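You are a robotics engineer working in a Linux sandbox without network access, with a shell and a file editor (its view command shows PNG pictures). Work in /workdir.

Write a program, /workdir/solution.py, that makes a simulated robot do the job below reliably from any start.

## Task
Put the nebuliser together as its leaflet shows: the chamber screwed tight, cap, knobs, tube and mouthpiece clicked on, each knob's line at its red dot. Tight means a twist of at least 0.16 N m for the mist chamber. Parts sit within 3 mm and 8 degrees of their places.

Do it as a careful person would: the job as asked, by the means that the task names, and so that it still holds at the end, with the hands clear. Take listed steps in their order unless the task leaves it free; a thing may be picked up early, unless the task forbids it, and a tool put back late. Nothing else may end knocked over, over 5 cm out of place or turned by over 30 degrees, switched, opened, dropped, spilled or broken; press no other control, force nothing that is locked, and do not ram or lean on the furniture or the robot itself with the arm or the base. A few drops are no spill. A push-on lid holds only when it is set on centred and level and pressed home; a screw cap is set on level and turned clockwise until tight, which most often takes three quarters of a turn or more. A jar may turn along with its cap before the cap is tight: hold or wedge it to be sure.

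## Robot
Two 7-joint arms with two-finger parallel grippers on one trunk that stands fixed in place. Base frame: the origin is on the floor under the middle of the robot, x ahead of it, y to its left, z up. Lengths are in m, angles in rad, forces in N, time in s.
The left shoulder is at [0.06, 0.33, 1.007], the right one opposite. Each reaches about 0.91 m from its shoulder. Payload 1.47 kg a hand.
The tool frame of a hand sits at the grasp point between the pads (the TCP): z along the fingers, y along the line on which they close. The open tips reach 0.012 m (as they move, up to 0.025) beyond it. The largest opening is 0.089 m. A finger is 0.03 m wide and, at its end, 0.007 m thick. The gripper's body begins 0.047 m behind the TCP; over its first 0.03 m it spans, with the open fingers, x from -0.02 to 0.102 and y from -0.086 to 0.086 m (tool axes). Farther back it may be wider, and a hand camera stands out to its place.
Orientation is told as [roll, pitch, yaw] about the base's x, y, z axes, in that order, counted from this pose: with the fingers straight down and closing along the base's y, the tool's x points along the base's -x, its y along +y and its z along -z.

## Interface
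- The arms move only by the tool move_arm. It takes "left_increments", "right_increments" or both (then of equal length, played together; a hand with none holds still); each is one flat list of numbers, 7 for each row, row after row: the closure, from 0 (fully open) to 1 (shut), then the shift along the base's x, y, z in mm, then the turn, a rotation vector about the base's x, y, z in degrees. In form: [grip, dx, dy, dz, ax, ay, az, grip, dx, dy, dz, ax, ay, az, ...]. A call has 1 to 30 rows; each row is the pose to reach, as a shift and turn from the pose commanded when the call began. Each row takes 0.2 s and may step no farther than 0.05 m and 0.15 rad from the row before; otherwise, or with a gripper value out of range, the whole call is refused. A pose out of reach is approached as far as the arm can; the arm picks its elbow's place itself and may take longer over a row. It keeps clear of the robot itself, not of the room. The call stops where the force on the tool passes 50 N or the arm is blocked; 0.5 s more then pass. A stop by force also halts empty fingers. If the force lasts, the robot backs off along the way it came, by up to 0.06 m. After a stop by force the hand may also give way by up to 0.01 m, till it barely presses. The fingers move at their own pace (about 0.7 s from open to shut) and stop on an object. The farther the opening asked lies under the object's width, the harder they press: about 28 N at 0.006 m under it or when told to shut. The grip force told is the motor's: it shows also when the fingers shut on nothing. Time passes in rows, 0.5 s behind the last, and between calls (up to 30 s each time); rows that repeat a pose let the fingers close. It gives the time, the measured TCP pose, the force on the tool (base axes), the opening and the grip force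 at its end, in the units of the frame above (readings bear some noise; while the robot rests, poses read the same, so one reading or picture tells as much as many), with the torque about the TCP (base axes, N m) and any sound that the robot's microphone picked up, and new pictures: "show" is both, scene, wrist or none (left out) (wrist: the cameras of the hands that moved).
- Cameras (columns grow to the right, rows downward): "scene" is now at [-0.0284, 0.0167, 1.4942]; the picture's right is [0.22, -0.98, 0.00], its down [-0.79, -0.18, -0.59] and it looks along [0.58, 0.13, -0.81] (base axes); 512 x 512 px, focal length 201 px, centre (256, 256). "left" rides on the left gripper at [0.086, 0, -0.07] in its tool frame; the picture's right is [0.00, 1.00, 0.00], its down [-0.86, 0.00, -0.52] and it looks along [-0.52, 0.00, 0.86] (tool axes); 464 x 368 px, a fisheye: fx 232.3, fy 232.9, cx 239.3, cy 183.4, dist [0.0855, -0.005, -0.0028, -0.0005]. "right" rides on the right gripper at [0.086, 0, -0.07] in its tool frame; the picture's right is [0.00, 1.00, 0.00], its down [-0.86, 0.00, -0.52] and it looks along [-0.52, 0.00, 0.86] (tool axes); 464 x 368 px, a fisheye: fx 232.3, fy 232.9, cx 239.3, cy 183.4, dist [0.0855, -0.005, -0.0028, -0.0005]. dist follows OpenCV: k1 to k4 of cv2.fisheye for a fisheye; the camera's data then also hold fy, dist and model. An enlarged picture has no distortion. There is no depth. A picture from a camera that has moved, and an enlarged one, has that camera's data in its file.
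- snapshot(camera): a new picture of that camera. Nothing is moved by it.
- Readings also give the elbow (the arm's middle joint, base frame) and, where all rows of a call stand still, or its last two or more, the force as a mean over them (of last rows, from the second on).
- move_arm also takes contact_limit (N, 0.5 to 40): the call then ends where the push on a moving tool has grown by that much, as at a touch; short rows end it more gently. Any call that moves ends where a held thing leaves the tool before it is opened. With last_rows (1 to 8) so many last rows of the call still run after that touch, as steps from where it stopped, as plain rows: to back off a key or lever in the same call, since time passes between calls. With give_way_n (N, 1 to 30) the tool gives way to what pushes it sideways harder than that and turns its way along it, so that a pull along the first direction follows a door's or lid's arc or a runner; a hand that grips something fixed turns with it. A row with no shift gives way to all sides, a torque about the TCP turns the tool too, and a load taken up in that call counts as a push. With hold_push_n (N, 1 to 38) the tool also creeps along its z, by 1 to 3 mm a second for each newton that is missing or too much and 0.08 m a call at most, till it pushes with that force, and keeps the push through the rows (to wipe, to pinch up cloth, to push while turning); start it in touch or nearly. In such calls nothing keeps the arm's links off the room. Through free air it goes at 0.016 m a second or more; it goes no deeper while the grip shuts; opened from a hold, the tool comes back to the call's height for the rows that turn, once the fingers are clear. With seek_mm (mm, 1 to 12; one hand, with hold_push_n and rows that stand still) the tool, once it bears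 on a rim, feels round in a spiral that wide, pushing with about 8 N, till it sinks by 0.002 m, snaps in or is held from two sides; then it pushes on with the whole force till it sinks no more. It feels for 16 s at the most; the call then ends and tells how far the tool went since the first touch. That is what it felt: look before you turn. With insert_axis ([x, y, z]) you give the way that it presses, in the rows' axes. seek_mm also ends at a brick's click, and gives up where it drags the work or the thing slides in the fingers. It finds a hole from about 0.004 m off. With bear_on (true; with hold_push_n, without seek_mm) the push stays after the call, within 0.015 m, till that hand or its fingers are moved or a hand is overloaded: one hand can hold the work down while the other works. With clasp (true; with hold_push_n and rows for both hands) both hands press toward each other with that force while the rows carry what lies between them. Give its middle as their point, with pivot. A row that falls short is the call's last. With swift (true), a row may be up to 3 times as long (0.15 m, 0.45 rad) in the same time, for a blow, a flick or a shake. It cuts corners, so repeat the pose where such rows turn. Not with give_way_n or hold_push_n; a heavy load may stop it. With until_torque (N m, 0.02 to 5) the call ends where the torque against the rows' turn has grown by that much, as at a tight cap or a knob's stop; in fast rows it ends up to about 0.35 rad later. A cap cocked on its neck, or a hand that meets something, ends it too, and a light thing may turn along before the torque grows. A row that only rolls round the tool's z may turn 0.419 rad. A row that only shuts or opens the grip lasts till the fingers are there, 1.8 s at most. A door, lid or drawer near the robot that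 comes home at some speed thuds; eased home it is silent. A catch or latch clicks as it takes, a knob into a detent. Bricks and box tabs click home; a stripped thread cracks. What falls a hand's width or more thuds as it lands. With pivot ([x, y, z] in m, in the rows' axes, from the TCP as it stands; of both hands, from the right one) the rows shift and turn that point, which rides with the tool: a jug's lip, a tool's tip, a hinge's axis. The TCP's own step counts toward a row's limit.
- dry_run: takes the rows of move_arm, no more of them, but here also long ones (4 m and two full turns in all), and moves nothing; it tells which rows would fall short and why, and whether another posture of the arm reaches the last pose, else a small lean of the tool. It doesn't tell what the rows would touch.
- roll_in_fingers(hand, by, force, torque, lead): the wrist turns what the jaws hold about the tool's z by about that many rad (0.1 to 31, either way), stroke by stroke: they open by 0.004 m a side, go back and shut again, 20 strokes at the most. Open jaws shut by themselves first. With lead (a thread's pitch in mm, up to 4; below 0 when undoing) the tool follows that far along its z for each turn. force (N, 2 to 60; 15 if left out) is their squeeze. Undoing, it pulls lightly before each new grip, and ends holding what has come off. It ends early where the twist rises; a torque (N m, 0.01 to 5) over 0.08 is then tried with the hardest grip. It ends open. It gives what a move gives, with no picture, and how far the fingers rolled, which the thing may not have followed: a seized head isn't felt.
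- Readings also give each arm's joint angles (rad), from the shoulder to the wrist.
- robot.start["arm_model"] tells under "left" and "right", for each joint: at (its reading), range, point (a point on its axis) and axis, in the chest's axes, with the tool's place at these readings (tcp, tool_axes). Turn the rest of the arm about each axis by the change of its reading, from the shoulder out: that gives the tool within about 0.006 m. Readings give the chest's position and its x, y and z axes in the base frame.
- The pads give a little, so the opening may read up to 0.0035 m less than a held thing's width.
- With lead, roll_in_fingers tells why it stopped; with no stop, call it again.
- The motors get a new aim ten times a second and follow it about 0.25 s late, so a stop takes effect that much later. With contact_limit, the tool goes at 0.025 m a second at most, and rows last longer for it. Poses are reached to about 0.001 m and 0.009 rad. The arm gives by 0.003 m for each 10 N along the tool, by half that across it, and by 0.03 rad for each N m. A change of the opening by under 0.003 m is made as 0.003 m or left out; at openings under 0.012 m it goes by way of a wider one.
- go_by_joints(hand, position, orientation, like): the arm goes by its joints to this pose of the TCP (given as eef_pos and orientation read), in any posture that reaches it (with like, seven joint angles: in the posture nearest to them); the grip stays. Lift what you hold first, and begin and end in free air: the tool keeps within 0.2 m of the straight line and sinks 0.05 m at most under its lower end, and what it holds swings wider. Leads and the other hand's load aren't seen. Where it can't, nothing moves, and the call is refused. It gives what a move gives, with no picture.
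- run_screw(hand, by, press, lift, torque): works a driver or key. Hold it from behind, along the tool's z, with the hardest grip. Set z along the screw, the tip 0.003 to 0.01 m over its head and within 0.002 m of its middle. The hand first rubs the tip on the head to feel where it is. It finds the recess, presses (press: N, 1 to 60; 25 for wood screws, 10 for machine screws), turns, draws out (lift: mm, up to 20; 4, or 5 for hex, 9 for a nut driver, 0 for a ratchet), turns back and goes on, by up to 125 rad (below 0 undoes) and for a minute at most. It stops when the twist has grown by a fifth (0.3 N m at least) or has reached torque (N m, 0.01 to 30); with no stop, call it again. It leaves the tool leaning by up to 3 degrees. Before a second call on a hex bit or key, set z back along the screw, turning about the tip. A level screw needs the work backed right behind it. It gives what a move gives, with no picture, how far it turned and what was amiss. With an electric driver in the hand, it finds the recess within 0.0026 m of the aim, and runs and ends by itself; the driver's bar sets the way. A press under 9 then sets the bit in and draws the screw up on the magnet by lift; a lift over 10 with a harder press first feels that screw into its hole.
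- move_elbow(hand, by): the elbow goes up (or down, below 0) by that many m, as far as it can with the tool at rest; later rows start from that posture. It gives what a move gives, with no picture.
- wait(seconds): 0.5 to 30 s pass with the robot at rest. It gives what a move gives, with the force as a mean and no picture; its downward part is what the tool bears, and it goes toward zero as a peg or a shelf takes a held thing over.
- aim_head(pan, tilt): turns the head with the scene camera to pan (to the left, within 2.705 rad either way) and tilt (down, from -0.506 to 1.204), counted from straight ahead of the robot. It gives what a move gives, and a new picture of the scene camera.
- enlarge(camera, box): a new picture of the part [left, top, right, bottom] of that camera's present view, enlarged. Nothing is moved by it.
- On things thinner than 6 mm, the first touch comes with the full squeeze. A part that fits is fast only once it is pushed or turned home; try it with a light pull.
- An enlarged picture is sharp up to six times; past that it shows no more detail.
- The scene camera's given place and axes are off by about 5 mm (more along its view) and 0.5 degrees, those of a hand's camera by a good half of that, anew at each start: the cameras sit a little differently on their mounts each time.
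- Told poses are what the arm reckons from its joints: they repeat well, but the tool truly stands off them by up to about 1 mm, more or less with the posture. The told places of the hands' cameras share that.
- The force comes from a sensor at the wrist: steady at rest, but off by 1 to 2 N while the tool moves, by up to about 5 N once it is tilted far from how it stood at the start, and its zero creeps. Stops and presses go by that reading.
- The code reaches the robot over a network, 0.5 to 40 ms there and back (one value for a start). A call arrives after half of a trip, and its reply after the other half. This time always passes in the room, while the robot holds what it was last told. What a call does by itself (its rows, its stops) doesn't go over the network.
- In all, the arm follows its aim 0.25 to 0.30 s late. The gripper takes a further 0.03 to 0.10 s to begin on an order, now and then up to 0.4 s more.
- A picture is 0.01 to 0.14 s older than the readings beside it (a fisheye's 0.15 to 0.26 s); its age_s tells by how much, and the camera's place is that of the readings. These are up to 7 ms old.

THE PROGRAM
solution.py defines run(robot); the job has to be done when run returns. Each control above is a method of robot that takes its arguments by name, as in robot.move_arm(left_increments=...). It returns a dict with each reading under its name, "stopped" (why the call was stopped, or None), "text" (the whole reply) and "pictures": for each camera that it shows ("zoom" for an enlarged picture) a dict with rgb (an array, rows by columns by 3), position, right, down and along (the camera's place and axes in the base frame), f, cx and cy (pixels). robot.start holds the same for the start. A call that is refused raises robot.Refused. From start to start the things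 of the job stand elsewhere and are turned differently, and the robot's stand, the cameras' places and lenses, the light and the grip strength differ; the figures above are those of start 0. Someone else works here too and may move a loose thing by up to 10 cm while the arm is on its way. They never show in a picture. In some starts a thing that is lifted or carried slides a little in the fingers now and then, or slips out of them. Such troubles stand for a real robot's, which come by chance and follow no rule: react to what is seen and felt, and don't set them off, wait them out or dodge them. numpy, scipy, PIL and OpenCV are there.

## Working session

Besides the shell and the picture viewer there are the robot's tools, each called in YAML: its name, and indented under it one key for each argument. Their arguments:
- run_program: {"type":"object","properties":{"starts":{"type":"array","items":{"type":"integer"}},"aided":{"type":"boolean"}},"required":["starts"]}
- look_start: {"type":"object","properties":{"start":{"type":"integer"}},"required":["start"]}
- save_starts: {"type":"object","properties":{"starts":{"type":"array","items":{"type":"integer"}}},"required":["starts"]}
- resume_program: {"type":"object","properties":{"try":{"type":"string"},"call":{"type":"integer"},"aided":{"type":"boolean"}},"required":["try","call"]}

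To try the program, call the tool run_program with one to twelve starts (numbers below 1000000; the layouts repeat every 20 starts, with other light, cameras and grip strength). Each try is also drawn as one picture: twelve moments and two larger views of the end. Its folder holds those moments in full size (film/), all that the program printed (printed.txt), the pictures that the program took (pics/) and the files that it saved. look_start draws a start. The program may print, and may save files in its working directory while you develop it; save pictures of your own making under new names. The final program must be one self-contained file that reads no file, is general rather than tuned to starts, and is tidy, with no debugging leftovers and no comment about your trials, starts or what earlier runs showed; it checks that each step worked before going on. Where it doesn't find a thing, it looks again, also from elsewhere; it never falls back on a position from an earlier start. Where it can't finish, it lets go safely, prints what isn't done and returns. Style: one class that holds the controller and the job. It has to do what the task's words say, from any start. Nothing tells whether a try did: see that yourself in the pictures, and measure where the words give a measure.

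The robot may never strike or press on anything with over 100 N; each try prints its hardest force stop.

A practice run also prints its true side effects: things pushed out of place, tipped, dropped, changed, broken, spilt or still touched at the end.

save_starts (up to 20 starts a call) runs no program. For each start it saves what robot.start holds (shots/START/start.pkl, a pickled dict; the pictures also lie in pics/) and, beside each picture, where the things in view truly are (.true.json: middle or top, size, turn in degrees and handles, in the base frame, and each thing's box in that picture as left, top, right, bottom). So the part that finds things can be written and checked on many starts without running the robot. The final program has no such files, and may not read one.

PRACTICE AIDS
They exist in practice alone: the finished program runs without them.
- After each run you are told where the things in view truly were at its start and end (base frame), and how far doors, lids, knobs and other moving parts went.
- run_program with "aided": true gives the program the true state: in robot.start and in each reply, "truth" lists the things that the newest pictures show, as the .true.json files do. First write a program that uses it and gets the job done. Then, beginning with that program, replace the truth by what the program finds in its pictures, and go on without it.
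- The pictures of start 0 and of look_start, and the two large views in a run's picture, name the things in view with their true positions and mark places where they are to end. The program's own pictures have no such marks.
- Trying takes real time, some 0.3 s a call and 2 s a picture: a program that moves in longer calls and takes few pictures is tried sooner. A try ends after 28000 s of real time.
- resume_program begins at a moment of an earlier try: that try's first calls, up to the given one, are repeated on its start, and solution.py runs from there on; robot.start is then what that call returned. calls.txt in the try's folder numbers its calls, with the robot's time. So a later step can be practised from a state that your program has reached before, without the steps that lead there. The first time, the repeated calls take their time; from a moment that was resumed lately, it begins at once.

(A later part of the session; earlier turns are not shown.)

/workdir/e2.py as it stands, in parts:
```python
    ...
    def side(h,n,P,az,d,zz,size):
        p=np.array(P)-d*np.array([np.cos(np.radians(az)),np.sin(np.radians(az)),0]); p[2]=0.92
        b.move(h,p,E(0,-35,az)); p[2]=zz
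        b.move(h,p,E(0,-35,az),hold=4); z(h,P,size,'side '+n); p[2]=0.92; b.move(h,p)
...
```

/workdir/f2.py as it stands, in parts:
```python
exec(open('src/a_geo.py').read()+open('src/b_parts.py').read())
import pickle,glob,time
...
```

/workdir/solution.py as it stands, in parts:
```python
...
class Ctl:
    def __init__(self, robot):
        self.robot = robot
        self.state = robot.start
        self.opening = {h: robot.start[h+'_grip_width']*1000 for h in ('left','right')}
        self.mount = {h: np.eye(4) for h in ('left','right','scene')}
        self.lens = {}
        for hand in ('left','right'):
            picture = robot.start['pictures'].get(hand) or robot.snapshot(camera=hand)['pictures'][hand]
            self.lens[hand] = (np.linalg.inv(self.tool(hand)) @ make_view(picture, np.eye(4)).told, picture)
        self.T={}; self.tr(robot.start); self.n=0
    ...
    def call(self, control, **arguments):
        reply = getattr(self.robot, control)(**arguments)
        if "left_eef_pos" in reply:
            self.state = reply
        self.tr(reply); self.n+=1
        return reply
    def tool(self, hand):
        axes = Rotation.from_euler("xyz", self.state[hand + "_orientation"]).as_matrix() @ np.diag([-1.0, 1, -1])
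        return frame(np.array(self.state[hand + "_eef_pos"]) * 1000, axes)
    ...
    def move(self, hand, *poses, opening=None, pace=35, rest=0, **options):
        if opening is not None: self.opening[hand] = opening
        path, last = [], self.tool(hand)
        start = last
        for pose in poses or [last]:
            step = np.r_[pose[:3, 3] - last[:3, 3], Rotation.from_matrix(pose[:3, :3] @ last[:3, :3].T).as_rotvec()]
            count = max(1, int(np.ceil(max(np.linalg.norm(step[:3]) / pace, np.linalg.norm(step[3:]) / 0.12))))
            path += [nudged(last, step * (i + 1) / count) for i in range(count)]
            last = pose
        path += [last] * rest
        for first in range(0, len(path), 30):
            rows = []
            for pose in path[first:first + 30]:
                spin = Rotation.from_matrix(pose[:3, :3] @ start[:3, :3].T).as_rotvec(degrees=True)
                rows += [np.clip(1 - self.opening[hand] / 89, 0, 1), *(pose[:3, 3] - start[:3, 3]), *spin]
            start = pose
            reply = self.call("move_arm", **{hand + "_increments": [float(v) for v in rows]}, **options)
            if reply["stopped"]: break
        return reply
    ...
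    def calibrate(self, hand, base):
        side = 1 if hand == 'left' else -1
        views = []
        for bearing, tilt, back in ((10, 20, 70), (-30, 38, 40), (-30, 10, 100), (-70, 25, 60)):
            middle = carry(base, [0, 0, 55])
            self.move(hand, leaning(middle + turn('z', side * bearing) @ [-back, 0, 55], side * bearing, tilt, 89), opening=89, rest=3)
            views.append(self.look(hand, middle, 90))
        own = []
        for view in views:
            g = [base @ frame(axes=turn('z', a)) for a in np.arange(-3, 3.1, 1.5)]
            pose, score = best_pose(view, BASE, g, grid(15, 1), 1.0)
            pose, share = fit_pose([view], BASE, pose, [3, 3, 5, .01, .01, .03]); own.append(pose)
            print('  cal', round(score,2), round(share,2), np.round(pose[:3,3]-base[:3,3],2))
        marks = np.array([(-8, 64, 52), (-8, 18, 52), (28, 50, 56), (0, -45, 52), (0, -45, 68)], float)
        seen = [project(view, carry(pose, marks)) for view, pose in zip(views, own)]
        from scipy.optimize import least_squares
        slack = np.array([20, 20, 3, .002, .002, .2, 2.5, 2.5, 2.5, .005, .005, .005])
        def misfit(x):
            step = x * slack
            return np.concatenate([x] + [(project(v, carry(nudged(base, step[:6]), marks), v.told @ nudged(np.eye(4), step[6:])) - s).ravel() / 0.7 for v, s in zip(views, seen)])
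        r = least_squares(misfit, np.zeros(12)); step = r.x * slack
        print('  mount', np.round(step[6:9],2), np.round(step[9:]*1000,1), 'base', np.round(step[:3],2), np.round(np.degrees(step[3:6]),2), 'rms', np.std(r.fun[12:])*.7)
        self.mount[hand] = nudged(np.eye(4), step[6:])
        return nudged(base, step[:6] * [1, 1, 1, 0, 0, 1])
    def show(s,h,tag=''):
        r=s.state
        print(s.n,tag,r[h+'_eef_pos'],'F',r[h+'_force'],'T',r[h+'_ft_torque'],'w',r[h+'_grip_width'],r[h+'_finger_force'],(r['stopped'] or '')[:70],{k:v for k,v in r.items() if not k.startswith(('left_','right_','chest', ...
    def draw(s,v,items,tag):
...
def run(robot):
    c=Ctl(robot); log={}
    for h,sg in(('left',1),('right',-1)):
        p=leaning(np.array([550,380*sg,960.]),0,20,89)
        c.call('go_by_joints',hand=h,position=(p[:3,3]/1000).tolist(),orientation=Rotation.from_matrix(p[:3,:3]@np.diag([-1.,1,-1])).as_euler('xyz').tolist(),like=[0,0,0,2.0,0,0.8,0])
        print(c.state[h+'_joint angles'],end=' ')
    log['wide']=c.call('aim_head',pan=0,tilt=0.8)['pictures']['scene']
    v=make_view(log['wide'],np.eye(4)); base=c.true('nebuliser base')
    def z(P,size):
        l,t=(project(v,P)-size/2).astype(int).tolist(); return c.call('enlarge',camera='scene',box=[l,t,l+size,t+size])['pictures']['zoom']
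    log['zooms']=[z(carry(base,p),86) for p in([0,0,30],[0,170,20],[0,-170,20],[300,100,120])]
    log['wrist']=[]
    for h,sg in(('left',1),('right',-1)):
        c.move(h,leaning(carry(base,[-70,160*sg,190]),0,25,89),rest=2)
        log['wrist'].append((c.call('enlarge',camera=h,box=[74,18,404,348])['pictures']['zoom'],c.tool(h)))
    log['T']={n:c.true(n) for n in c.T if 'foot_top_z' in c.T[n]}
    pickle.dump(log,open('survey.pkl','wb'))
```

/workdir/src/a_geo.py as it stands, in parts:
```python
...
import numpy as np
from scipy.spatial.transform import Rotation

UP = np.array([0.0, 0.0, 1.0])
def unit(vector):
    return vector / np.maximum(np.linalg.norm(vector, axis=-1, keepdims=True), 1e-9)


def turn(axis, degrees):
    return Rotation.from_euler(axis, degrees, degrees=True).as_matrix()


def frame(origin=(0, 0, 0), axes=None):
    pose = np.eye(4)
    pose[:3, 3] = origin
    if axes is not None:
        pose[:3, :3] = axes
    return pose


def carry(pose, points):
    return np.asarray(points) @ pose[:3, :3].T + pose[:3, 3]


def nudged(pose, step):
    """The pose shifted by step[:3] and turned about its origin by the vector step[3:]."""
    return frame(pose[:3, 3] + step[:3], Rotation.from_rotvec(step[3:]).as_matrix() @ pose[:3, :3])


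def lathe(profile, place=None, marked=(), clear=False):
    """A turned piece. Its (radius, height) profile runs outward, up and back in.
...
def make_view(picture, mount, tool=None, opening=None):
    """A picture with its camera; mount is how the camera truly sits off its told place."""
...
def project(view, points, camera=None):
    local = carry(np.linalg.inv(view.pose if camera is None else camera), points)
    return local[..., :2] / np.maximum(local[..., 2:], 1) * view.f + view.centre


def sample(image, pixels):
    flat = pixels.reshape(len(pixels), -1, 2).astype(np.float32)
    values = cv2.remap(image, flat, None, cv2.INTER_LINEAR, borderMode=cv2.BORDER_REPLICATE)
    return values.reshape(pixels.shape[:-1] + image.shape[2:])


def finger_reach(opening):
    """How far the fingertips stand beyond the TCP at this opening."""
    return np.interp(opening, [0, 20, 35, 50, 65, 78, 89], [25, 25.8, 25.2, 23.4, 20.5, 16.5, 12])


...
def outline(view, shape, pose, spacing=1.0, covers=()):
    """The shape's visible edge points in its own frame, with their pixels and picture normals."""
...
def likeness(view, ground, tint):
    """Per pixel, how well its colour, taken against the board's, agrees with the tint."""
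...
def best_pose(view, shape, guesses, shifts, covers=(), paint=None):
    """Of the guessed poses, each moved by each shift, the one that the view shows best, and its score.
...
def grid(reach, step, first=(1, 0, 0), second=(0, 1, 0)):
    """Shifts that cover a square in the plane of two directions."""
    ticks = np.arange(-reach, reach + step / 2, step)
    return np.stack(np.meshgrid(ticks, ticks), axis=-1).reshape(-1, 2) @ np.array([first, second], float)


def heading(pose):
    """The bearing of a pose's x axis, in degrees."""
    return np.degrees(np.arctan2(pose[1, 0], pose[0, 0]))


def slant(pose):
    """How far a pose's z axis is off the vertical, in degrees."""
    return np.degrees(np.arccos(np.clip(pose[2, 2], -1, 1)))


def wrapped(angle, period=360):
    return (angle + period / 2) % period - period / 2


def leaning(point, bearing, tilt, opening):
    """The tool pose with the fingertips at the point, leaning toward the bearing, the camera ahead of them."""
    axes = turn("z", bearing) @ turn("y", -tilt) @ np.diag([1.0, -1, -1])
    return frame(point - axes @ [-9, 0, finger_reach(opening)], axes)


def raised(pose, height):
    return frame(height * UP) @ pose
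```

```bash
cd /workdir && python3 - <<'E'
s=open('src/a_geo.py').read()
s=s.replace("from scipy.spatial.transform","from scipy.optimize import least_squares\nfrom scipy.spatial.transform")
s+='''

def swung(pose, centre, degrees):
    """The pose turned about the vertical through the centre."""
    return frame(centre, turn("z", degrees)) @ frame(-centre) @ pose


def step_between(start, goal):
    return np.r_[goal[:3, 3] - start[:3, 3], Rotation.from_matrix(goal[:3, :3] @ start[:3, :3].T).as_rotvec()]


def way_between(start, goal, pace):
    """Poses from behind the start up to the goal, at most a pace apart."""
    step = step_between(start, goal)
    count = int(max(np.linalg.norm(step[:3]) / pace, np.linalg.norm(step[3:]) / 0.12)) + 1
    return [nudged(start, step * (i + 1) / count) for i in range(count)]


def apart(first, second):
    """The level distance between two poses."""
    return np.linalg.norm(first[:2, 3] - second[:2, 3])


def hand_points(opening):
    """Points on the fingers and on the face of the gripper's body, in the tool frame."""
    fingers = [(x, side * (opening / 2 + out), finger_reach(opening) - back)
               for x in (-15, 0, 15) for side in (-1, 1) for back in (0, 12, 25, 45) for out in (0, 7 + 0.4 * back)]
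    return np.vstack([fingers, grid(1, 0.25) * [61, 86, 0] + [41, 0, -47]])


def stretch(shoulder, tool):
    """How far the wrist is from the shoulder with the tool at this pose."""
    way = shoulder - carry(tool, [0, 0, -247])
    along = way @ tool[:3, 2]
    return np.hypot(along, np.linalg.norm(way - along * tool[:3, 2]) - 76)
'''
open('src/a_geo.py','w').write(s)
E
cat > src/b_parts.py <<'E'


def disc(radius, height, place=None):
    """A flat round mark."""
    return lathe([(radius + 0.1, height), (radius, height), (0, height)], place, marked=(1,), clear=True)


def oval(ratio):
    return np.diag([ratio, 1, 1, 1])


def shaft(y):
    return lathe([(0, 52), (3, 52), (3, 61.5), (2.2, 63.3), (0, 63.3)], frame((-26, y, 0)))


def part(name, shape, tint, grip, seat, entry, mate=None, proud=0, rim=0, period=0, screws=False):
    """One part of the leaflet.

    tint: its colour against the board's (red and blue over green, brightness; logarithms)
    grip: the width and height at which it is taken, and how far the fingers squeeze it
    seat: where its foot ends up in the base's frame; it meets its mate at entry above that
    proud: how far above its seat it rests when it is only set on
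    rim: the radius at which its top is pressed, for a part that clicks
    period: the turn after which it looks the same again, 0 for a round one
    """
    corners = np.vstack([piece.profile for piece in shape if piece.solid.any()])
    return SimpleNamespace(name=name, shape=shape, tint=tint, width=grip[0], pinch=grip[1], squeeze=grip[2],
                           seat=frame(seat), entry=entry, mate=mate, proud=proud, rim=rim, period=period,
                           screws=screws, radius=corners[:, 0].max(), height=corners[:, 1].max())


# Frames of the base and the parts: origin under the middle of the foot, z up, x toward the base's back.
BASE = [
    disc(1.85, 52.2, frame((-8, 64, 0))), disc(1.85, 52.2, frame((-8, 18, 0))), shaft(64), shaft(18),
    lathe([(14.5, 52), (14.5, 60), (11.4, 60), (11.4, 52)], frame((28, 50, 0)), marked=(1, 2)),
    lathe([(26.4, 52), (26.4, 68), (22.4, 68), (22.4, 52)], frame((0, -45, 0)), marked=(2,)),
    disc(7.9, 52.5, frame((28, 50, 0))), disc(11, 52.5, frame((0, -45, 0))),
]
BASE_HALF = np.array([55, 90])
BASE_TOP = 52
BOARD_HALF = np.array([160, 310])
KNOB = [lathe([(0, 0), (12, 0), (12, 15.6), (11, 16.6), (0, 16.6)]),
        lathe([(0, 1), (1.2, 1), (1.2, 11.3), (0, 11.3)], frame((0, 0, 16.9), turn("y", 90)) @ oval(0.2), clear=True)]
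PARTS = {item.name: item for item in [
    part("air filter", [lathe([(0, 0), (9.3, 0), (11, 1.8), (11, 20), (9.7, 21.3), (0, 21.3)])],
         tint=(0.17, -0.72, 0.75), grip=(22, 13, 3), seat=(28, 50, 52), entry=8, proud=1.5),
    part("filter cap", [lathe([(0, 0), (18, 0), (18, 23.7), (17, 24.7), (0, 24.7)])],
         tint=(-0.87, -0.04, 0.18), grip=(36, 10, 9), seat=(28, 50, 52), entry=21.3, proud=2, rim=7),
    part("mist knob", KNOB,
         tint=(-0.48, 0.49, 0.53), grip=(24, 6, 9), seat=(-26, 64, 52), entry=11.5, proud=2, rim=7, period=360),
    part("timer knob", KNOB,
         tint=(0.05, -0.03, 0.42), grip=(24, 6, 9), seat=(-26, 18, 52), entry=11.5, proud=2, rim=7, period=360),
    part("cup holder ring", [lathe([(18.4, 5), (18.4, 0), (20.5, 0), (22, 1.5), (22, 5), (25.8, 5), (25.8, 14.7),
                                    (18.4, 14.7), (18.4, 5)], marked=(7,))],
         tint=(0.76, -0.74, 0.5), grip=(51.6, 8.5, 4), seat=(0, -45, 63), entry=5),
    part("medicine cup", [lathe([(0, 0), (16.2, 0), (18, 2), (18, 22.3), (23, 22.3), (23, 31), (15, 31), (15, 3),
                                 (3, 3), (3, 24.8), (2, 26.8), (0, 26.8)], marked=(6, 10))],
         tint=(0.07, -0.08, 0.7), grip=(46, 25, 4), seat=(0, -45, 55.6), entry=22.3, mate="cup holder ring"),
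    part("green baffle", [lathe([(0, 0), (6.6, 0), (6.6, 31.2), (13.5, 31.2), (13.5, 40.5), (5.7, 43.7), (0, 44)])],
         tint=(-0.53, -0.51, 0.17), grip=(27, 28, 4), seat=(0, -45, 58.6), entry=28, mate="medicine cup"),
    part("mist chamber", [lathe([(0, 0), (30.2, 0), (30.2, 14), (30, 14.3), (30, 58.1), (26.9, 62.3), (9, 62.3),
                                 (9, 78.5), (8, 80), (6, 80), (0, 80)], marked=(2, 9))],
         tint=(-0.08, 0.05, 0.65), grip=(60, 35, 10), seat=(0, -45, 52), entry=51, mate="cup holder ring",
         proud=8, screws=True),
    part("ribbed tube", [lathe([(0, 0), (12.5, 0), (12.5, 47.6), (9, 47.6), (9, 61), (7.3, 62.7), (6, 62.7),
                                (0, 62.7)], marked=(6,))],
         tint=(-0.23, 0.14, 0.3), grip=(25, 28, 9), seat=(0, -45, 114.3), entry=17.7, mate="mist chamber",
         proud=2, rim=7),
    part("mouthpiece", [lathe([(0, 0), (12.6, 0), (12.6, 16), (11.2, 22), (0, 22)]),
                        lathe([(0, 22), (11.1, 22), (13.1, 28), (14, 47), (12.6, 48.7), (0, 48.7)], oval(0.55)),
                        disc(11, 48.9, oval(0.42))],
         tint=(0.05, -0.06, 0.7), grip=(25.2, 6, 9), seat=(0, -45, 161.9), entry=15, mate="ribbed tube",
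         proud=2, rim=10, period=180),
]}
E
cat > src/c_job.py <<'E'
SIDES = {"left": 1, "right": -1}
FULL_OPENING = 89
EASY_STRETCH = 610


class Trouble(Exception):
    """A step that did not work."""


class Assembler:
    """Drives the robot, one hand at a time, through the leaflet's steps."""

    def __init__(self, robot):
        self.robot = robot
        self.state = robot.start
        self.hand = "right"
        self.openings = dict.fromkeys(SIDES, FULL_OPENING)
        self.mounts = {camera: np.eye(4) for camera in SIDES}
        self.lenses = {}
        self.base = None
        self.board = None
        self.loose = {}
        self.fitted = []
        self.held = None
        self.hold = None
        self.zero = np.zeros(6)

    # Readings

    def call(self, control, **arguments):
        reply = getattr(self.robot, control)(**arguments)
        if "left_eef_pos" in reply:
            self.state = reply
        return reply

    def reading(self, name):
        return np.array(self.state[f"{self.hand}_{name}"], float)

    def tool(self):
        axes = Rotation.from_euler("xyz", self.reading("orientation")).as_matrix() @ np.diag([-1.0, 1, -1])
        return frame(self.reading("eef_pos") * 1000, axes)

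    def shoulder(self, hand=None):
        return np.array([60, 330 * SIDES[hand or self.hand], 1007])

    def load(self):
        """Force and torque on the tool since it was last tared."""
        return np.r_[self.reading("force"), self.reading("ft_torque")] - self.zero

    def tare(self):
        self.zero = self.zero + self.load()

    def twist(self, centre):
        """The torque that resists a clockwise turn about the vertical through the centre."""
        load = self.load()
        return load[5] + np.cross((self.tool()[:3, 3] - centre) / 1000, load[:3])[2]

    # Motion

    def move(self, *poses, opening=None, pace=35, rest=0, **options):
        """Go through the poses in straight lines, then stand for some rows."""
        if opening is not None:
            self.openings[self.hand] = min(opening, FULL_OPENING)
        path = [self.tool()]
        for pose in poses or path[:1]:
            path += way_between(path[-1], pose, pace)
        path += path[-1:] * rest
        for first in range(0, len(path) - 1, 30):
            rows = []
            for pose in path[first + 1:first + 31]:
                step = step_between(path[first], pose)
                rows += [1 - self.openings[self.hand] / FULL_OPENING, *step[:3], *np.degrees(step[3:])]
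            reply = self.call("move_arm", **{f"{self.hand}_increments": [float(v) for v in rows]}, **options)
            if self.held and self.reading("finger_force") < 1:
                lost, self.held = self.held, None
                raise Trouble(f"the {lost.name} is not in the fingers")
            if reply["stopped"]:
                break
        return reply

    def settle(self, pose, within=0.3):
        """Correct the tool's place until it is at the pose."""
        for _ in range(4):
            if np.linalg.norm(step_between(self.tool(), pose)[:3]) < within:
                return
            self.move(pose, rest=1)
        if np.linalg.norm(step_between(self.tool(), pose)[:3]) > within + 1:
            raise Trouble(f"the {self.hand} hand does not get to its place")

    def travel(self, goal, opening=None):
        """Go to the goal high enough for the hand and its load to clear everything on the way."""
        start = self.tool()
        points = hand_points(max(self.openings[self.hand], opening or 0))
        if self.held:
            points = np.vstack([points, carry(self.hold, grid(self.held.radius, self.held.radius / 2))])
        for level in np.arange(min(start[2, 3], goal[2, 3]), max(start[2, 3], goal[2, 3]) + 250, 10):
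            first, second = (raised(pose, max(level - pose[2, 3], 0)) for pose in (start, goal))
            if self.clearance(np.vstack([carry(pose, points) for pose in [first] + way_between(first, second, 10)])) > 12:
                break
        self.move(first, first, second, second, goal, opening=opening, rest=3)

    def park(self):
        self.travel(self.rest_pose(), FULL_OPENING)

    def rest_pose(self):
        return leaning(np.array([550, 380 * SIDES[self.hand], 960]), 0, 20, FULL_OPENING)

    def use(self, hand):
        """Change the working hand, with the other one out of its way."""
        if hand != self.hand:
            self.park()
            self.hand = hand

    def bear(self, push):
        """Bring the downward push to about this many newtons, with little push to the side.

        The arm sags outward as it is loaded, so the step that makes up for that goes inward too.
        """
        force = self.load()[:3]
        outward = unit((self.tool()[:3, 3] - self.shoulder()) * [1, 1, 0])
        more = push - force[2]
        step = np.r_[0.15 * force * [1, 1, 0] - more * (UP + 0.37 * outward), 0.0018 * more * np.cross(UP, outward)]
        return self.move(nudged(self.tool(), step), pace=3, rest=2)

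    def unload(self):
        for _ in range(5):
            if self.load()[2] < 1.5:
                return
            self.bear(max(0, self.load()[2] - 20))

    # What is where

    def seat(self, item):
        return self.base @ item.seat

    def things(self):
        """The parts that lie about or are fitted, with their poses."""
        return ([(PARTS[name], pose) for name, pose in self.loose.items()]
                + [(item, self.seat(item)) for item in self.fitted])

    def covers(self, but=None):
        """The shapes and poses of all that may hide something from a camera."""
        in_hand = [(self.held, self.tool() @ self.hold)] if self.held else []
        return [(item.shape, pose) for item, pose in self.things() + in_hand if item is not but]

    def clearance(self, points, but=None):
        """How near the points come to the base, the parts and the leaflet behind the board."""
        local = carry(np.linalg.inv(self.base), points)
        gaps = [np.maximum((abs(local[:, :2]) - BASE_HALF).max(axis=1), local[:, 2] - BASE_TOP),
                BOARD_HALF[0] + 55 - carry(np.linalg.inv(self.board), points)[:, 0]]
        for item, pose in self.things():
            if item is not but:
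                x, y, z = carry(np.linalg.inv(pose), points).T
                gaps.append(np.maximum(np.hypot(x, y) - item.radius, abs(z - item.height / 2) - item.height / 2))
        return np.min(gaps)

    # Seeing

    def look(self, point, radius):
        """An enlarged view of the surroundings of a point from the working hand's camera."""
        place, lens = self.lenses[self.hand]
        local = carry(np.linalg.inv(self.tool() @ place), point)
        matrix = np.array([[lens["f"], 0, lens["cx"]], [0, lens["fy"], lens["cy"]], [0, 0, 1]])
        pixel = cv2.fisheye.distortPoints((local[:2] / local[2]).reshape(1, 1, 2), matrix, np.array(lens["dist"]))
        size = int(np.clip(2 * radius * lens["f"] / np.linalg.norm(local), 78, 330))
        corner = np.clip(pixel[0, 0] - size / 2, 0, np.array(lens["rgb"].shape[1::-1]) - size).astype(int)
        reply = self.call("enlarge", camera=self.hand, box=[*corner.tolist(), *(corner + size).tolist()])
        return make_view(reply["pictures"]["zoom"], self.mounts[self.hand], self.tool(),
                         self.reading("grip_width") * 1000)

    def look_at(self, item, pose, margin=15):
        return self.look(carry(pose, [0, 0, 0.7 * item.height]), max(item.radius, item.height / 3) + margin)

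    def look_at_base(self, margin=0):
        return self.look(carry(self.base, [0, 0, BASE_TOP]), BASE_HALF[1] + margin)

    def spot_base(self):
        """Find the base from the head: a bright box on a dark ground with the right fittings on top."""
        inner = grid(1, 1 / 3) * [45, 80, 0]
        outer = inner[(abs(inner[:, :2]) > [44, 79]).any(axis=1)] * [2.4, 1.35, 0]
        places = grid(350, 10) + [700, 0, 784]
        for pan, tilt in ((0, 0.8), (0.3, 0.7), (-0.3, 0.9)):
            wide = make_view(self.call("aim_head", pan=pan, tilt=tilt)["pictures"]["scene"], np.eye(4))
            light = np.log(wide.rgb.min(axis=2) + 8)
            boxes = []
            for angle in range(-90, 90, 10):
                box, ground = (sample(light, project(wide, places[:, None] + points @ turn("z", angle).T))
                               for points in (inner, outer))
                contrast = box.mean(axis=1) - ground.mean(axis=1) - box.std(axis=1)
                boxes.append((contrast.max(), angle, contrast.argmax()))
            _, angle, index = max(boxes)
            corner = np.clip(project(wide, places[index]) - 43, 0, len(light) - 86).astype(int)
            reply = self.call("enlarge", camera="scene", box=[*corner.tolist(), *(corner + 86).tolist()])
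            guesses = [frame(places[index] - 34 * UP, turn("z", angle + flip + change))
                       for flip in (0, 180) for change in range(-10, 11, 2)]
            self.base, score = best_pose(make_view(reply["pictures"]["zoom"], np.eye(4)), BASE, guesses, grid(36, 1.5))
            if score > 0.3:
                if self.board is None:
                    self.board = self.base @ frame((-10, 0, 0))
                return
        raise Trouble("the base is not to be seen")

    def match_base(self, view, reach, slack):
        """The base's pose in a view, if it is within reach of where it is thought to be."""
        guesses = [self.base @ frame(axes=turn("z", angle)) for angle in np.linspace(-1, 1, 5) * reach / 8]
        pose, _ = best_pose(view, BASE, guesses, grid(reach, 1), self.covers())
        pose, share = fit_pose([view], BASE, pose, slack, self.covers())
        if share < 0.55:
            raise Trouble("the base is not where it was")
        return pose

    def calibrate(self):
        """From views of the base from several sides, find its pose and how the camera sits on the hand."""
        marks = np.array([(-8, 64, 52), (-8, 18, 52), (28, 50, 56), (0, -45, 52), (0, -45, 68)], float)
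        sights = []
        for bearing, tilt, back in ((10, 20, 70), (-30, 38, 40), (-30, 10, 100), (-70, 25, 60)):
            bearing *= SIDES[self.hand]
            point = carry(self.base, [0, 0, 110]) + turn("z", bearing) @ [-back, 0, 0]
            self.move(leaning(point, bearing, tilt, FULL_OPENING), rest=3)
            view = self.look_at_base(10)
            pose = self.match_base(view, 28, [3, 3, 5, 0.01, 0.01, 0.03])
            sights.append((view, project(view, carry(pose, marks))))
        slack = np.array([30, 30, 3, 0.002, 0.002, 0.2, 2.5, 2.5, 2.5, 0.005, 0.005, 0.005])

        def misfit(amounts):
            base, mount = nudged(self.base, (amounts * slack)[:6]), nudged(np.eye(4), (amounts * slack)[6:])
            errors = [project(view, carry(base, marks), view.told @ mount) - seen for view, seen in sights]
            return np.r_[amounts, np.ravel(errors) / 0.7]

        result = least_squares(misfit, np.zeros(12))
        if np.std(result.fun) > 2:
            raise Trouble("the views of the base do not agree")
        self.base = nudged(self.base, (result.x * slack)[:6] * [1, 1, 1, 0, 0, 1])
        self.mounts[self.hand] = nudged(np.eye(4), (result.x * slack)[6:])

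    def sightings(self, view, item, places, ground):
        """Scores and poses for the part standing upright at those of the places that have its colour."""
        paint = likeness(view, ground, item.tint)
        scale = view.f / np.linalg.norm(places.mean(axis=0) - view.pose[:3, 3])
        soft = cv2.GaussianBlur(paint, (0, 0), 0.6 * item.radius * scale)
        pixels = np.clip(project(view, places + UP * item.height / 2), 0, np.array(soft.shape[::-1]) - 1).astype(int)
        places = places[soft[pixels[:, 1], pixels[:, 0]] > 0.15]
        cells = np.rint(places / 60)
        for cell in np.unique(cells, axis=0):
            near = places[(cells == cell).all(axis=1)]
            guess = frame(near.mean(axis=0), self.base[:3, :3])
            pose, _ = best_pose(view, item.shape, [guess], near - guess[:3, 3], paint=paint)
            pose, score = best_pose(view, item.shape, [pose], grid(4, 0.7), paint=paint)
            if score > 0.3:
                yield score, item, pose

    def survey(self, middle):
        """Look over the board around a point and note where the loose parts stand."""
        self.travel(leaning(middle + [-70, 0, 190], 0, 25, FULL_OPENING), FULL_OPENING)
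        view = self.look(middle, 250)
        places = grid(BOARD_HALF.max(), 2)
        places = carry(self.board, places[(abs(places[:, :2]) < BOARD_HALF).all(axis=1)])
        places = places[(abs(carry(np.linalg.inv(self.base), places)[:, :2]) > BASE_HALF + 5).any(axis=1)]
        pixels = project(view, places)
        places = places[((pixels > 15) & (pixels < np.array(view.rgb.shape[1::-1]) - 15)).all(axis=1)]
        ground = np.median(sample(view.rgb, project(view, places[::20])), axis=0)
        sightings = [sighting for item in list(PARTS.values())[len(self.fitted):]
                     for sighting in self.sightings(view, item, places, ground)]
        found = {}
        for _, item, pose in sorted(sightings, key=lambda sighting: -sighting[0]):
            if item.name not in found and all(apart(pose, other) > item.radius + PARTS[name].radius - 3
                                              for name, other in found.items()):
                found[item.name] = pose
        self.loose.update(found)
        return found

    def find(self, item):
        """Search for a loose part, first where it was last seen."""
        middles = [carry(self.board, [x, y, 0]) for x, y in ((0, 160), (0, -160), (-90, 0), (90, 0))]
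        if item.name in self.loose:
            last = self.loose.pop(item.name)[:3, 3]
            middles = [last] + sorted(middles, key=lambda middle: np.linalg.norm(middle - last))
        for middle in middles:
            self.use("left" if middle[1] > 0 else "right")
            if item.name in self.survey(middle):
                return self.measure(item) if item.period else self.loose[item.name]
        raise Trouble(f"the {item.name} is not to be seen")

    def measure(self, item):
        """Take a close look at a loose part and note its exact pose."""
        pose = self.loose[item.name]
        view = self.look_at(item, pose)
        pose, _ = best_pose(view, item.shape, [pose], grid(8, 1))
        if item.period:
            guesses = [pose @ frame(axes=turn("z", angle)) for angle in range(0, item.period, 6)]
            pose, _ = best_pose(view, item.shape, guesses, grid(1, 0.5))
        pose, share = fit_pose([view], item.shape, pose, [3, 3, 0, 0, 0, 0.2 * bool(item.period)])
        if share < 0.5:
            raise Trouble(f"the {item.name} is not where it was")
        self.loose[item.name] = pose
        return pose

    def seen_in_hand(self, guess):
        """The held part's pose in the tool frame as the hand's camera shows it."""
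        item, tool = self.held, self.tool()
        pose = tool @ guess
        view = self.look_at(item, pose)
        pose, _ = best_pose(view, item.shape, [pose], grid(8, 1, tool[:3, 0], tool[:3, 2]))
        slack = np.zeros((6, 5))
        slack[:3, :3] = tool[:3, :3] * [3, 0.5, 3]
        slack[3:, 3:] = np.column_stack([0.1 * tool[:3, 1], 0.05 * bool(item.period) * pose[:3, 2]])
        pose, share = fit_pose([view], item.shape, pose, slack)
        return np.linalg.inv(tool) @ pose

    def find_seat(self, item):
        """Look at the base, and at the part that takes this one, for the exact seat."""
        self.base = self.match_base(self.look_at_base(), 4, [2, 2, 0, 0, 0, 0.02])
        if not item.mate:
            return self.seat(item)
        mate = PARTS[item.mate]
        view = self.look_at(mate, self.seat(mate))
        pose, share = fit_pose([view], mate.shape, self.seat(mate), [2, 2, 0, 0, 0, 0], self.covers(mate))
        if share < 0.5:
            raise Trouble(f"the {mate.name} is not in its place")
        return frame(pose[:3, 3] - self.seat(mate)[:3, 3]) @ self.seat(item)

    # The job

    def awkwardness(self, hand, tool, points, item):
        """How bad a tool pose is for the arm's reach and for the room around the hand."""
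        way = tool[:3, 3] - self.shoulder(hand)
        aside = abs(wrapped(heading(tool) - np.degrees(np.arctan2(way[1], way[0]))))
        return (max(0, stretch(self.shoulder(hand), tool) - EASY_STRETCH) / 2 + (aside / 40) ** 2
                + max(0, 6 - self.clearance(carry(tool, points), item)) ** 2 / 2)

    def choose_grasp(self, item, pose, hands):
        """The hand and tool pose that suit both taking the part and setting it on."""
        choices = []
        wide, narrow = hand_points(item.width + 24), hand_points(item.width + 12)
        spin = wrapped(heading(self.base) - heading(pose), item.period) if item.period else 0
        for bearing in range(-70, 71, 10):
            off_axis = abs(wrapped(bearing - heading(pose), 180))
            for tilt in (20, 27, 34):
                take = leaning(carry(pose, [0, 0, item.pinch]), bearing, tilt, item.width)
                put = leaning(carry(self.seat(item), [0, 0, item.pinch]), bearing + spin, tilt, item.width)
                for hand in hands:
                    cost = (self.awkwardness(hand, take, wide, item) + self.awkwardness(hand, put, narrow, item)
                            + tilt / 10 + (item.period == 180) * max(0, 38 - off_axis) + (hand != self.hand))
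                    choices.append((cost, hand, take))
        return min(choices, key=lambda choice: choice[0])[1:]

    def pick(self, item):
        """Take a loose part and lift it; returns how the camera saw it sit in the fingers."""
        hand, take = self.choose_grasp(item, self.find(item), SIDES)
        self.use(hand)
        above = item.height - item.pinch + 20
        self.travel(raised(take, above), item.width + 24)
        pose = self.measure(item)
        _, take = self.choose_grasp(item, pose, [hand])
        self.move(raised(take, above - 8), rest=1)
        if self.move(take, contact_limit=5, rest=1)["stopped"]:
            raise Trouble(f"the fingers met something at the {item.name}")
        self.settle(take)
        self.held = item
        self.move(opening=item.width - item.squeeze, rest=2)
        self.hold = np.linalg.inv(self.tool()) @ self.measure(item)
        seen = self.seen_in_hand(self.hold)
        del self.loose[item.name]
        self.move(raised(self.tool(), 20), pace=6)
        return seen

    def set_on(self, item, seen):
        """Carry the held part to its seat and lower it until it rests there; returns the seat."""
        def put(height):
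            turned = heading(self.tool() @ self.hold) - heading(seat)
            spin = turned - wrapped(turned, item.period) if item.period else turned
            return raised(seat, height) @ frame(axes=turn("z", spin)) @ np.linalg.inv(self.hold)

        seat = self.seat(item)
        above = put(item.entry + 22)
        self.travel(frame(turn("z", heading(above)) @ [-30 - item.radius, 0, 0]) @ above)
        seat = self.find_seat(item)
        self.move(put(item.entry + 22), put(item.entry + 8), rest=3)
        for aside in ((0, 0), (0, 0), (0.9, 0), (-0.9, 0), (0, 0.9), (0, -0.9)):
            now = self.seen_in_hand(seen)
            if np.linalg.norm(step_between(seen, now) * [1, 1, 1, 20, 20, 20]) > 1.5:
                self.hold, seen = now @ np.linalg.inv(seen) @ self.hold, now
            shift = frame((*aside, 0))
            self.settle(shift @ put(item.entry + 3))
            self.tare()
            self.move(shift @ put(-3), pace=2, contact_limit=3)
            if (self.tool() @ self.hold)[2, 3] - seat[2, 3] < item.proud + 2.5:
                return seat
            self.move(put(item.entry + 3), pace=6, rest=2)
        raise Trouble(f"the {item.name} does not go on")

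    def release(self, lift):
        item, self.held = self.held, None
        self.move(opening=item.width + 12, rest=1)
        self.move(raised(self.tool(), lift), pace=15, rest=3)

    def press_home(self, item, seat):
        """Press on the part's top with the fingertips, harder and harder, until it clicks."""
        opening = 2 * item.rim - 7
        touch = leaning(carry(seat, [0, 0, item.height]), heading(self.tool()), 25, opening) @ frame((5.5, 0, 0))
        self.move(raised(touch, 20), raised(touch, 9), opening=opening, rest=4)
        self.settle(raised(touch, 9), 0.5)
        self.tare()
        self.move(raised(touch, -4), pace=2, contact_limit=3)
        clicked = False
        for _ in range(14):
            clicked = "snap" in str(self.bear(self.load()[2] + 5).get("heard"))
            if clicked or self.load()[2] > 40:
                break
        self.unload()
        self.move(raised(touch, 30), pace=15, rest=3)
        if not clicked:
            raise Trouble(f"the {item.name} does not click")

    def screw_tight(self, item, seat):
        """Turn the held chamber clockwise, stroke by stroke, until it is down and tight."""
        centre = seat[:3, 3]
        first = 40 - 30 * SIDES[self.hand]
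        for stroke in range(16):
            self.bear(6 if stroke < 2 else 3)
            angles = np.arange(5, heading(self.tool()) - first + 81, 5)
            reply = self.move(*[swung(self.tool(), centre, -angle) for angle in angles], until_torque=0.16)
            if reply["stopped"] or self.twist(centre) > 0.2:
                while self.twist(centre) < 0.4 and heading(self.tool()) > first - 88:
                    self.move(swung(self.tool(), centre, -2), rest=2)
            tight = self.twist(centre) >= 0.4
            if tight:
                self.move(swung(self.tool(), centre, 2), rest=1)
            self.unload()
            gap = (self.tool() @ self.hold)[2, 3] - centre[2]
            if tight:
                if gap > 3:
                    raise Trouble(f"the {item.name} jams before it is down")
                return
            self.held = None
            self.move(opening=item.width + 12)
            point = centre + UP * (gap + item.pinch)
            way = [leaning(point, bearing, 27, item.width) for bearing in np.linspace(heading(self.tool()), first, 14)]
            self.move(*way, rest=1)
            self.settle(way[-1])
            self.held, self.hold = item, np.linalg.inv(self.tool()) @ raised(seat, gap)
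            self.tare()
            self.move(opening=item.width - item.squeeze)
        raise Trouble(f"the {item.name} does not get tight")

    def inspect(self, item):
        """Check by sight that the part sits in its place."""
        seat = self.seat(item)
        view = self.look_at(item, seat)
        slack = [1, 1, 1, 0.03, 0.03, 0.1 * bool(item.period)]
        pose, share = fit_pose([view], item.shape, seat, slack, self.covers(item))
        if share < 0.5 or apart(pose, seat) > 3 or slant(pose) > 7 or abs(heading(np.linalg.inv(seat) @ pose)) > 7:
            raise Trouble(f"the {item.name} does not sit right")

    def fit(self, item):
        seat = self.set_on(item, self.pick(item))
        if item.screws:
            self.screw_tight(item, seat)
        self.release(item.height - item.pinch + 30)
        if item.rim:
            self.press_home(item, seat)
        self.inspect(item)
        self.fitted.append(item)

    def prepare(self):
        for self.hand in SIDES:
            pose = self.rest_pose()
            angles = Rotation.from_matrix(pose[:3, :3] @ np.diag([-1.0, 1, -1])).as_euler("xyz")
            self.call("go_by_joints", hand=self.hand, position=(pose[:3, 3] / 1000).tolist(),
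                      orientation=angles.tolist(), like=[0, 0, 0, 2.0, 0, 0.8, 0])
        self.spot_base()
        for hand in SIDES:
            self.use(hand)
            self.calibrate()
            self.board = self.base @ frame((-10, 0, 0))
            self.survey(carry(self.board, [0, 160 * SIDES[hand], 0]))

    def run(self):
        if self.base is None:
            self.prepare()
        for item in list(PARTS.values())[len(self.fitted):]:
            for _ in range(3):
                try:
                    self.fit(item)
                    break
                except Trouble as trouble:
                    print(trouble)
                    if "not where it was" not in str(trouble):
                        return
        self.park()
E
cat > src/z_run.py <<'E'


def run(robot):
    Assembler(robot).run()
E
cat > src/z_dev.py <<'E'

import pickle, time, traceback, base64, zlib
np.set_printoptions(precision=2, suppress=True, linewidth=200)
D = None
def fmt(p): return '%s yaw %.1f sl %.1f' % (np.round(p[:3, 3], 2), heading(p), slant(p))
def log(*a):
    with open('log.txt', 'a') as f: print(*a, file=f)
_fit = fit_pose
def fit_pose(views, shape, guess, slack, covers=(), **k):
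    pose, share = _fit(views, shape, guess, slack, covers, **k)
    who = traceback.extract_stack()[-2].name
    names = ['nebuliser base'] if shape is BASE or shape[0] is BASE[0] else [n for n, p in PARTS.items() if p.shape is shape]
    name = min(names, key=lambda n: np.linalg.norm(np.array(D.T[n]['centre']) * 1000 - pose[:3, 3]) if n in D.T else 0) if names else '?'
    t = D.T.get(name)
    log('   fit', D.n, who, name, '%.2f' % share, fmt(pose), 'step', step_between(guess, pose) * [1, 1, 1, 57, 57, 57], t and ('TRUE', t['centre'][:2], t['foot_top_z'][0], t['yaw'] + 90, t['tilt']))
    v = views[-1]; im = cv2.resize(v.rgb.astype(np.uint8), None, fx=2, fy=2)
    for u in outline(v, shape, pose, 1.5, covers)[1]: cv2.circle(im, tuple(np.rint((u * 2 + .5) * 8).astype(int)), 10, (255, 0, 255), -1, cv2.LINE_AA, 3)
    cv2.imwrite('d%04d_%s.jpg' % (D.n, who), cv2.resize(im, None, fx=.5, fy=.5, interpolation=cv2.INTER_AREA)[:, :, ::-1])
    return pose, share
class Dev(Assembler):
    n = 0
    def call(s, control, **a):
        r = Assembler.call(s, control, **a); s.n += 1
        for x in r.get('truth') or []: s.T[x['name']] = x
        who = '/'.join(f.name for f in traceback.extract_stack()[-5:-1] if f.name not in ('run', 'move', 'fit'))
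        if 'left_eef_pos' in r:
            extra = {k: v for k, v in r.items() if not k.startswith(('left_', 'right_', 'chest', 'head', 'stopped')) and 'allow' not in k and k not in ('t', 'text', 'pictures', 'truth')}
            log(s.n, 't%.0f' % r['t'], who, s.hand[0], fmt(s.tool()), 'L', s.load()[[0, 1, 2, 5]], 'w %.1f %.0f' % (s.reading('grip_width') * 1000, s.reading('finger_force')), (r['stopped'] or '')[:150], extra or '')
        elif control == 'enlarge':
            p = dict(r['pictures']['zoom']); p['rgb'] = cv2.imencode('.png', p['rgb'])[1]
            pickle.dump(dict(pic=p, who=who, T=s.T, state=s.dump()), open('v%04d.pkl' % s.n, 'wb'))
        return r
    def dump(s):
        d = {k: v for k, v in vars(s).items() if k not in ('robot', 'lenses', 'T', 'state', 'n')}
        d['fitted'] = [i.name for i in s.fitted]; d['held'] = s.held and s.held.name
        d['state'] = {k: v for k, v in s.state.items() if k.startswith(('left_', 'right_'))}
        return d
    def fit(s, item):
        log('=====', item.name, 'after call', s.n); pickle.dump(s.dump(), open('s%04d.pkl' % s.n, 'wb'))
        try: return Assembler.fit(s, item)
        except Trouble as e: log('!!!!! TROUBLE', e); raise
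    def survey(s, *a, **k):
        f = Assembler.survey(s, *a, **k); log('   survey', {n: np.round(p[:2, 3]).tolist() + [round(slant(p))] for n, p in f.items()}); return f
def run(robot):
    global D
    D = s = Dev(robot); s.T = {}
    for s.hand in SIDES:
        picture = robot.start['pictures'].get(s.hand) or s.call('snapshot', camera=s.hand)['pictures'][s.hand]
        s.lenses[s.hand] = (np.linalg.inv(s.tool()) @ make_view(picture, np.eye(4)).told, picture)
    if RESUME:
        d = pickle.loads(zlib.decompress(base64.b64decode(RESUME))); d.pop('state'); s.n += d.pop('at')
        vars(s).update(d); s.fitted = [PARTS[n] for n in s.fitted]; s.held = s.held and PARTS[s.held]
    try: (globals().get('experiment') or Dev.run)(s)
    finally: print('END t', s.state['t'], 'calls', s.n, 'fitted', len(s.fitted))
E
cat > build.py <<'E'
import sys,pickle,zlib,base64,re
src=''.join(open('src/'+f).read() for f in('a_geo.py','b_parts.py','c_job.py'))
if 'final' in sys.argv: src+=open('src/z_run.py').read()
else:
    R=None
    for a in sys.argv[1:]:
        if a.endswith('.pkl'):
            d=pickle.load(open(a,'rb')); d=d['state'] if 'pic' in d else d
            d['at']=int(a[-8:-4]); R=base64.b64encode(zlib.compress(pickle.dumps(d)))
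    src+='\nRESUME=%r\n'%R+open('src/z_dev.py').read()+''.join(open(a).read() for a in sys.argv[1:] if a.endswith('.py'))
open('solution.py','w').write(src); compile(src,'solution.py','exec')
E
python3 build.py
```

```text
(no output)
```

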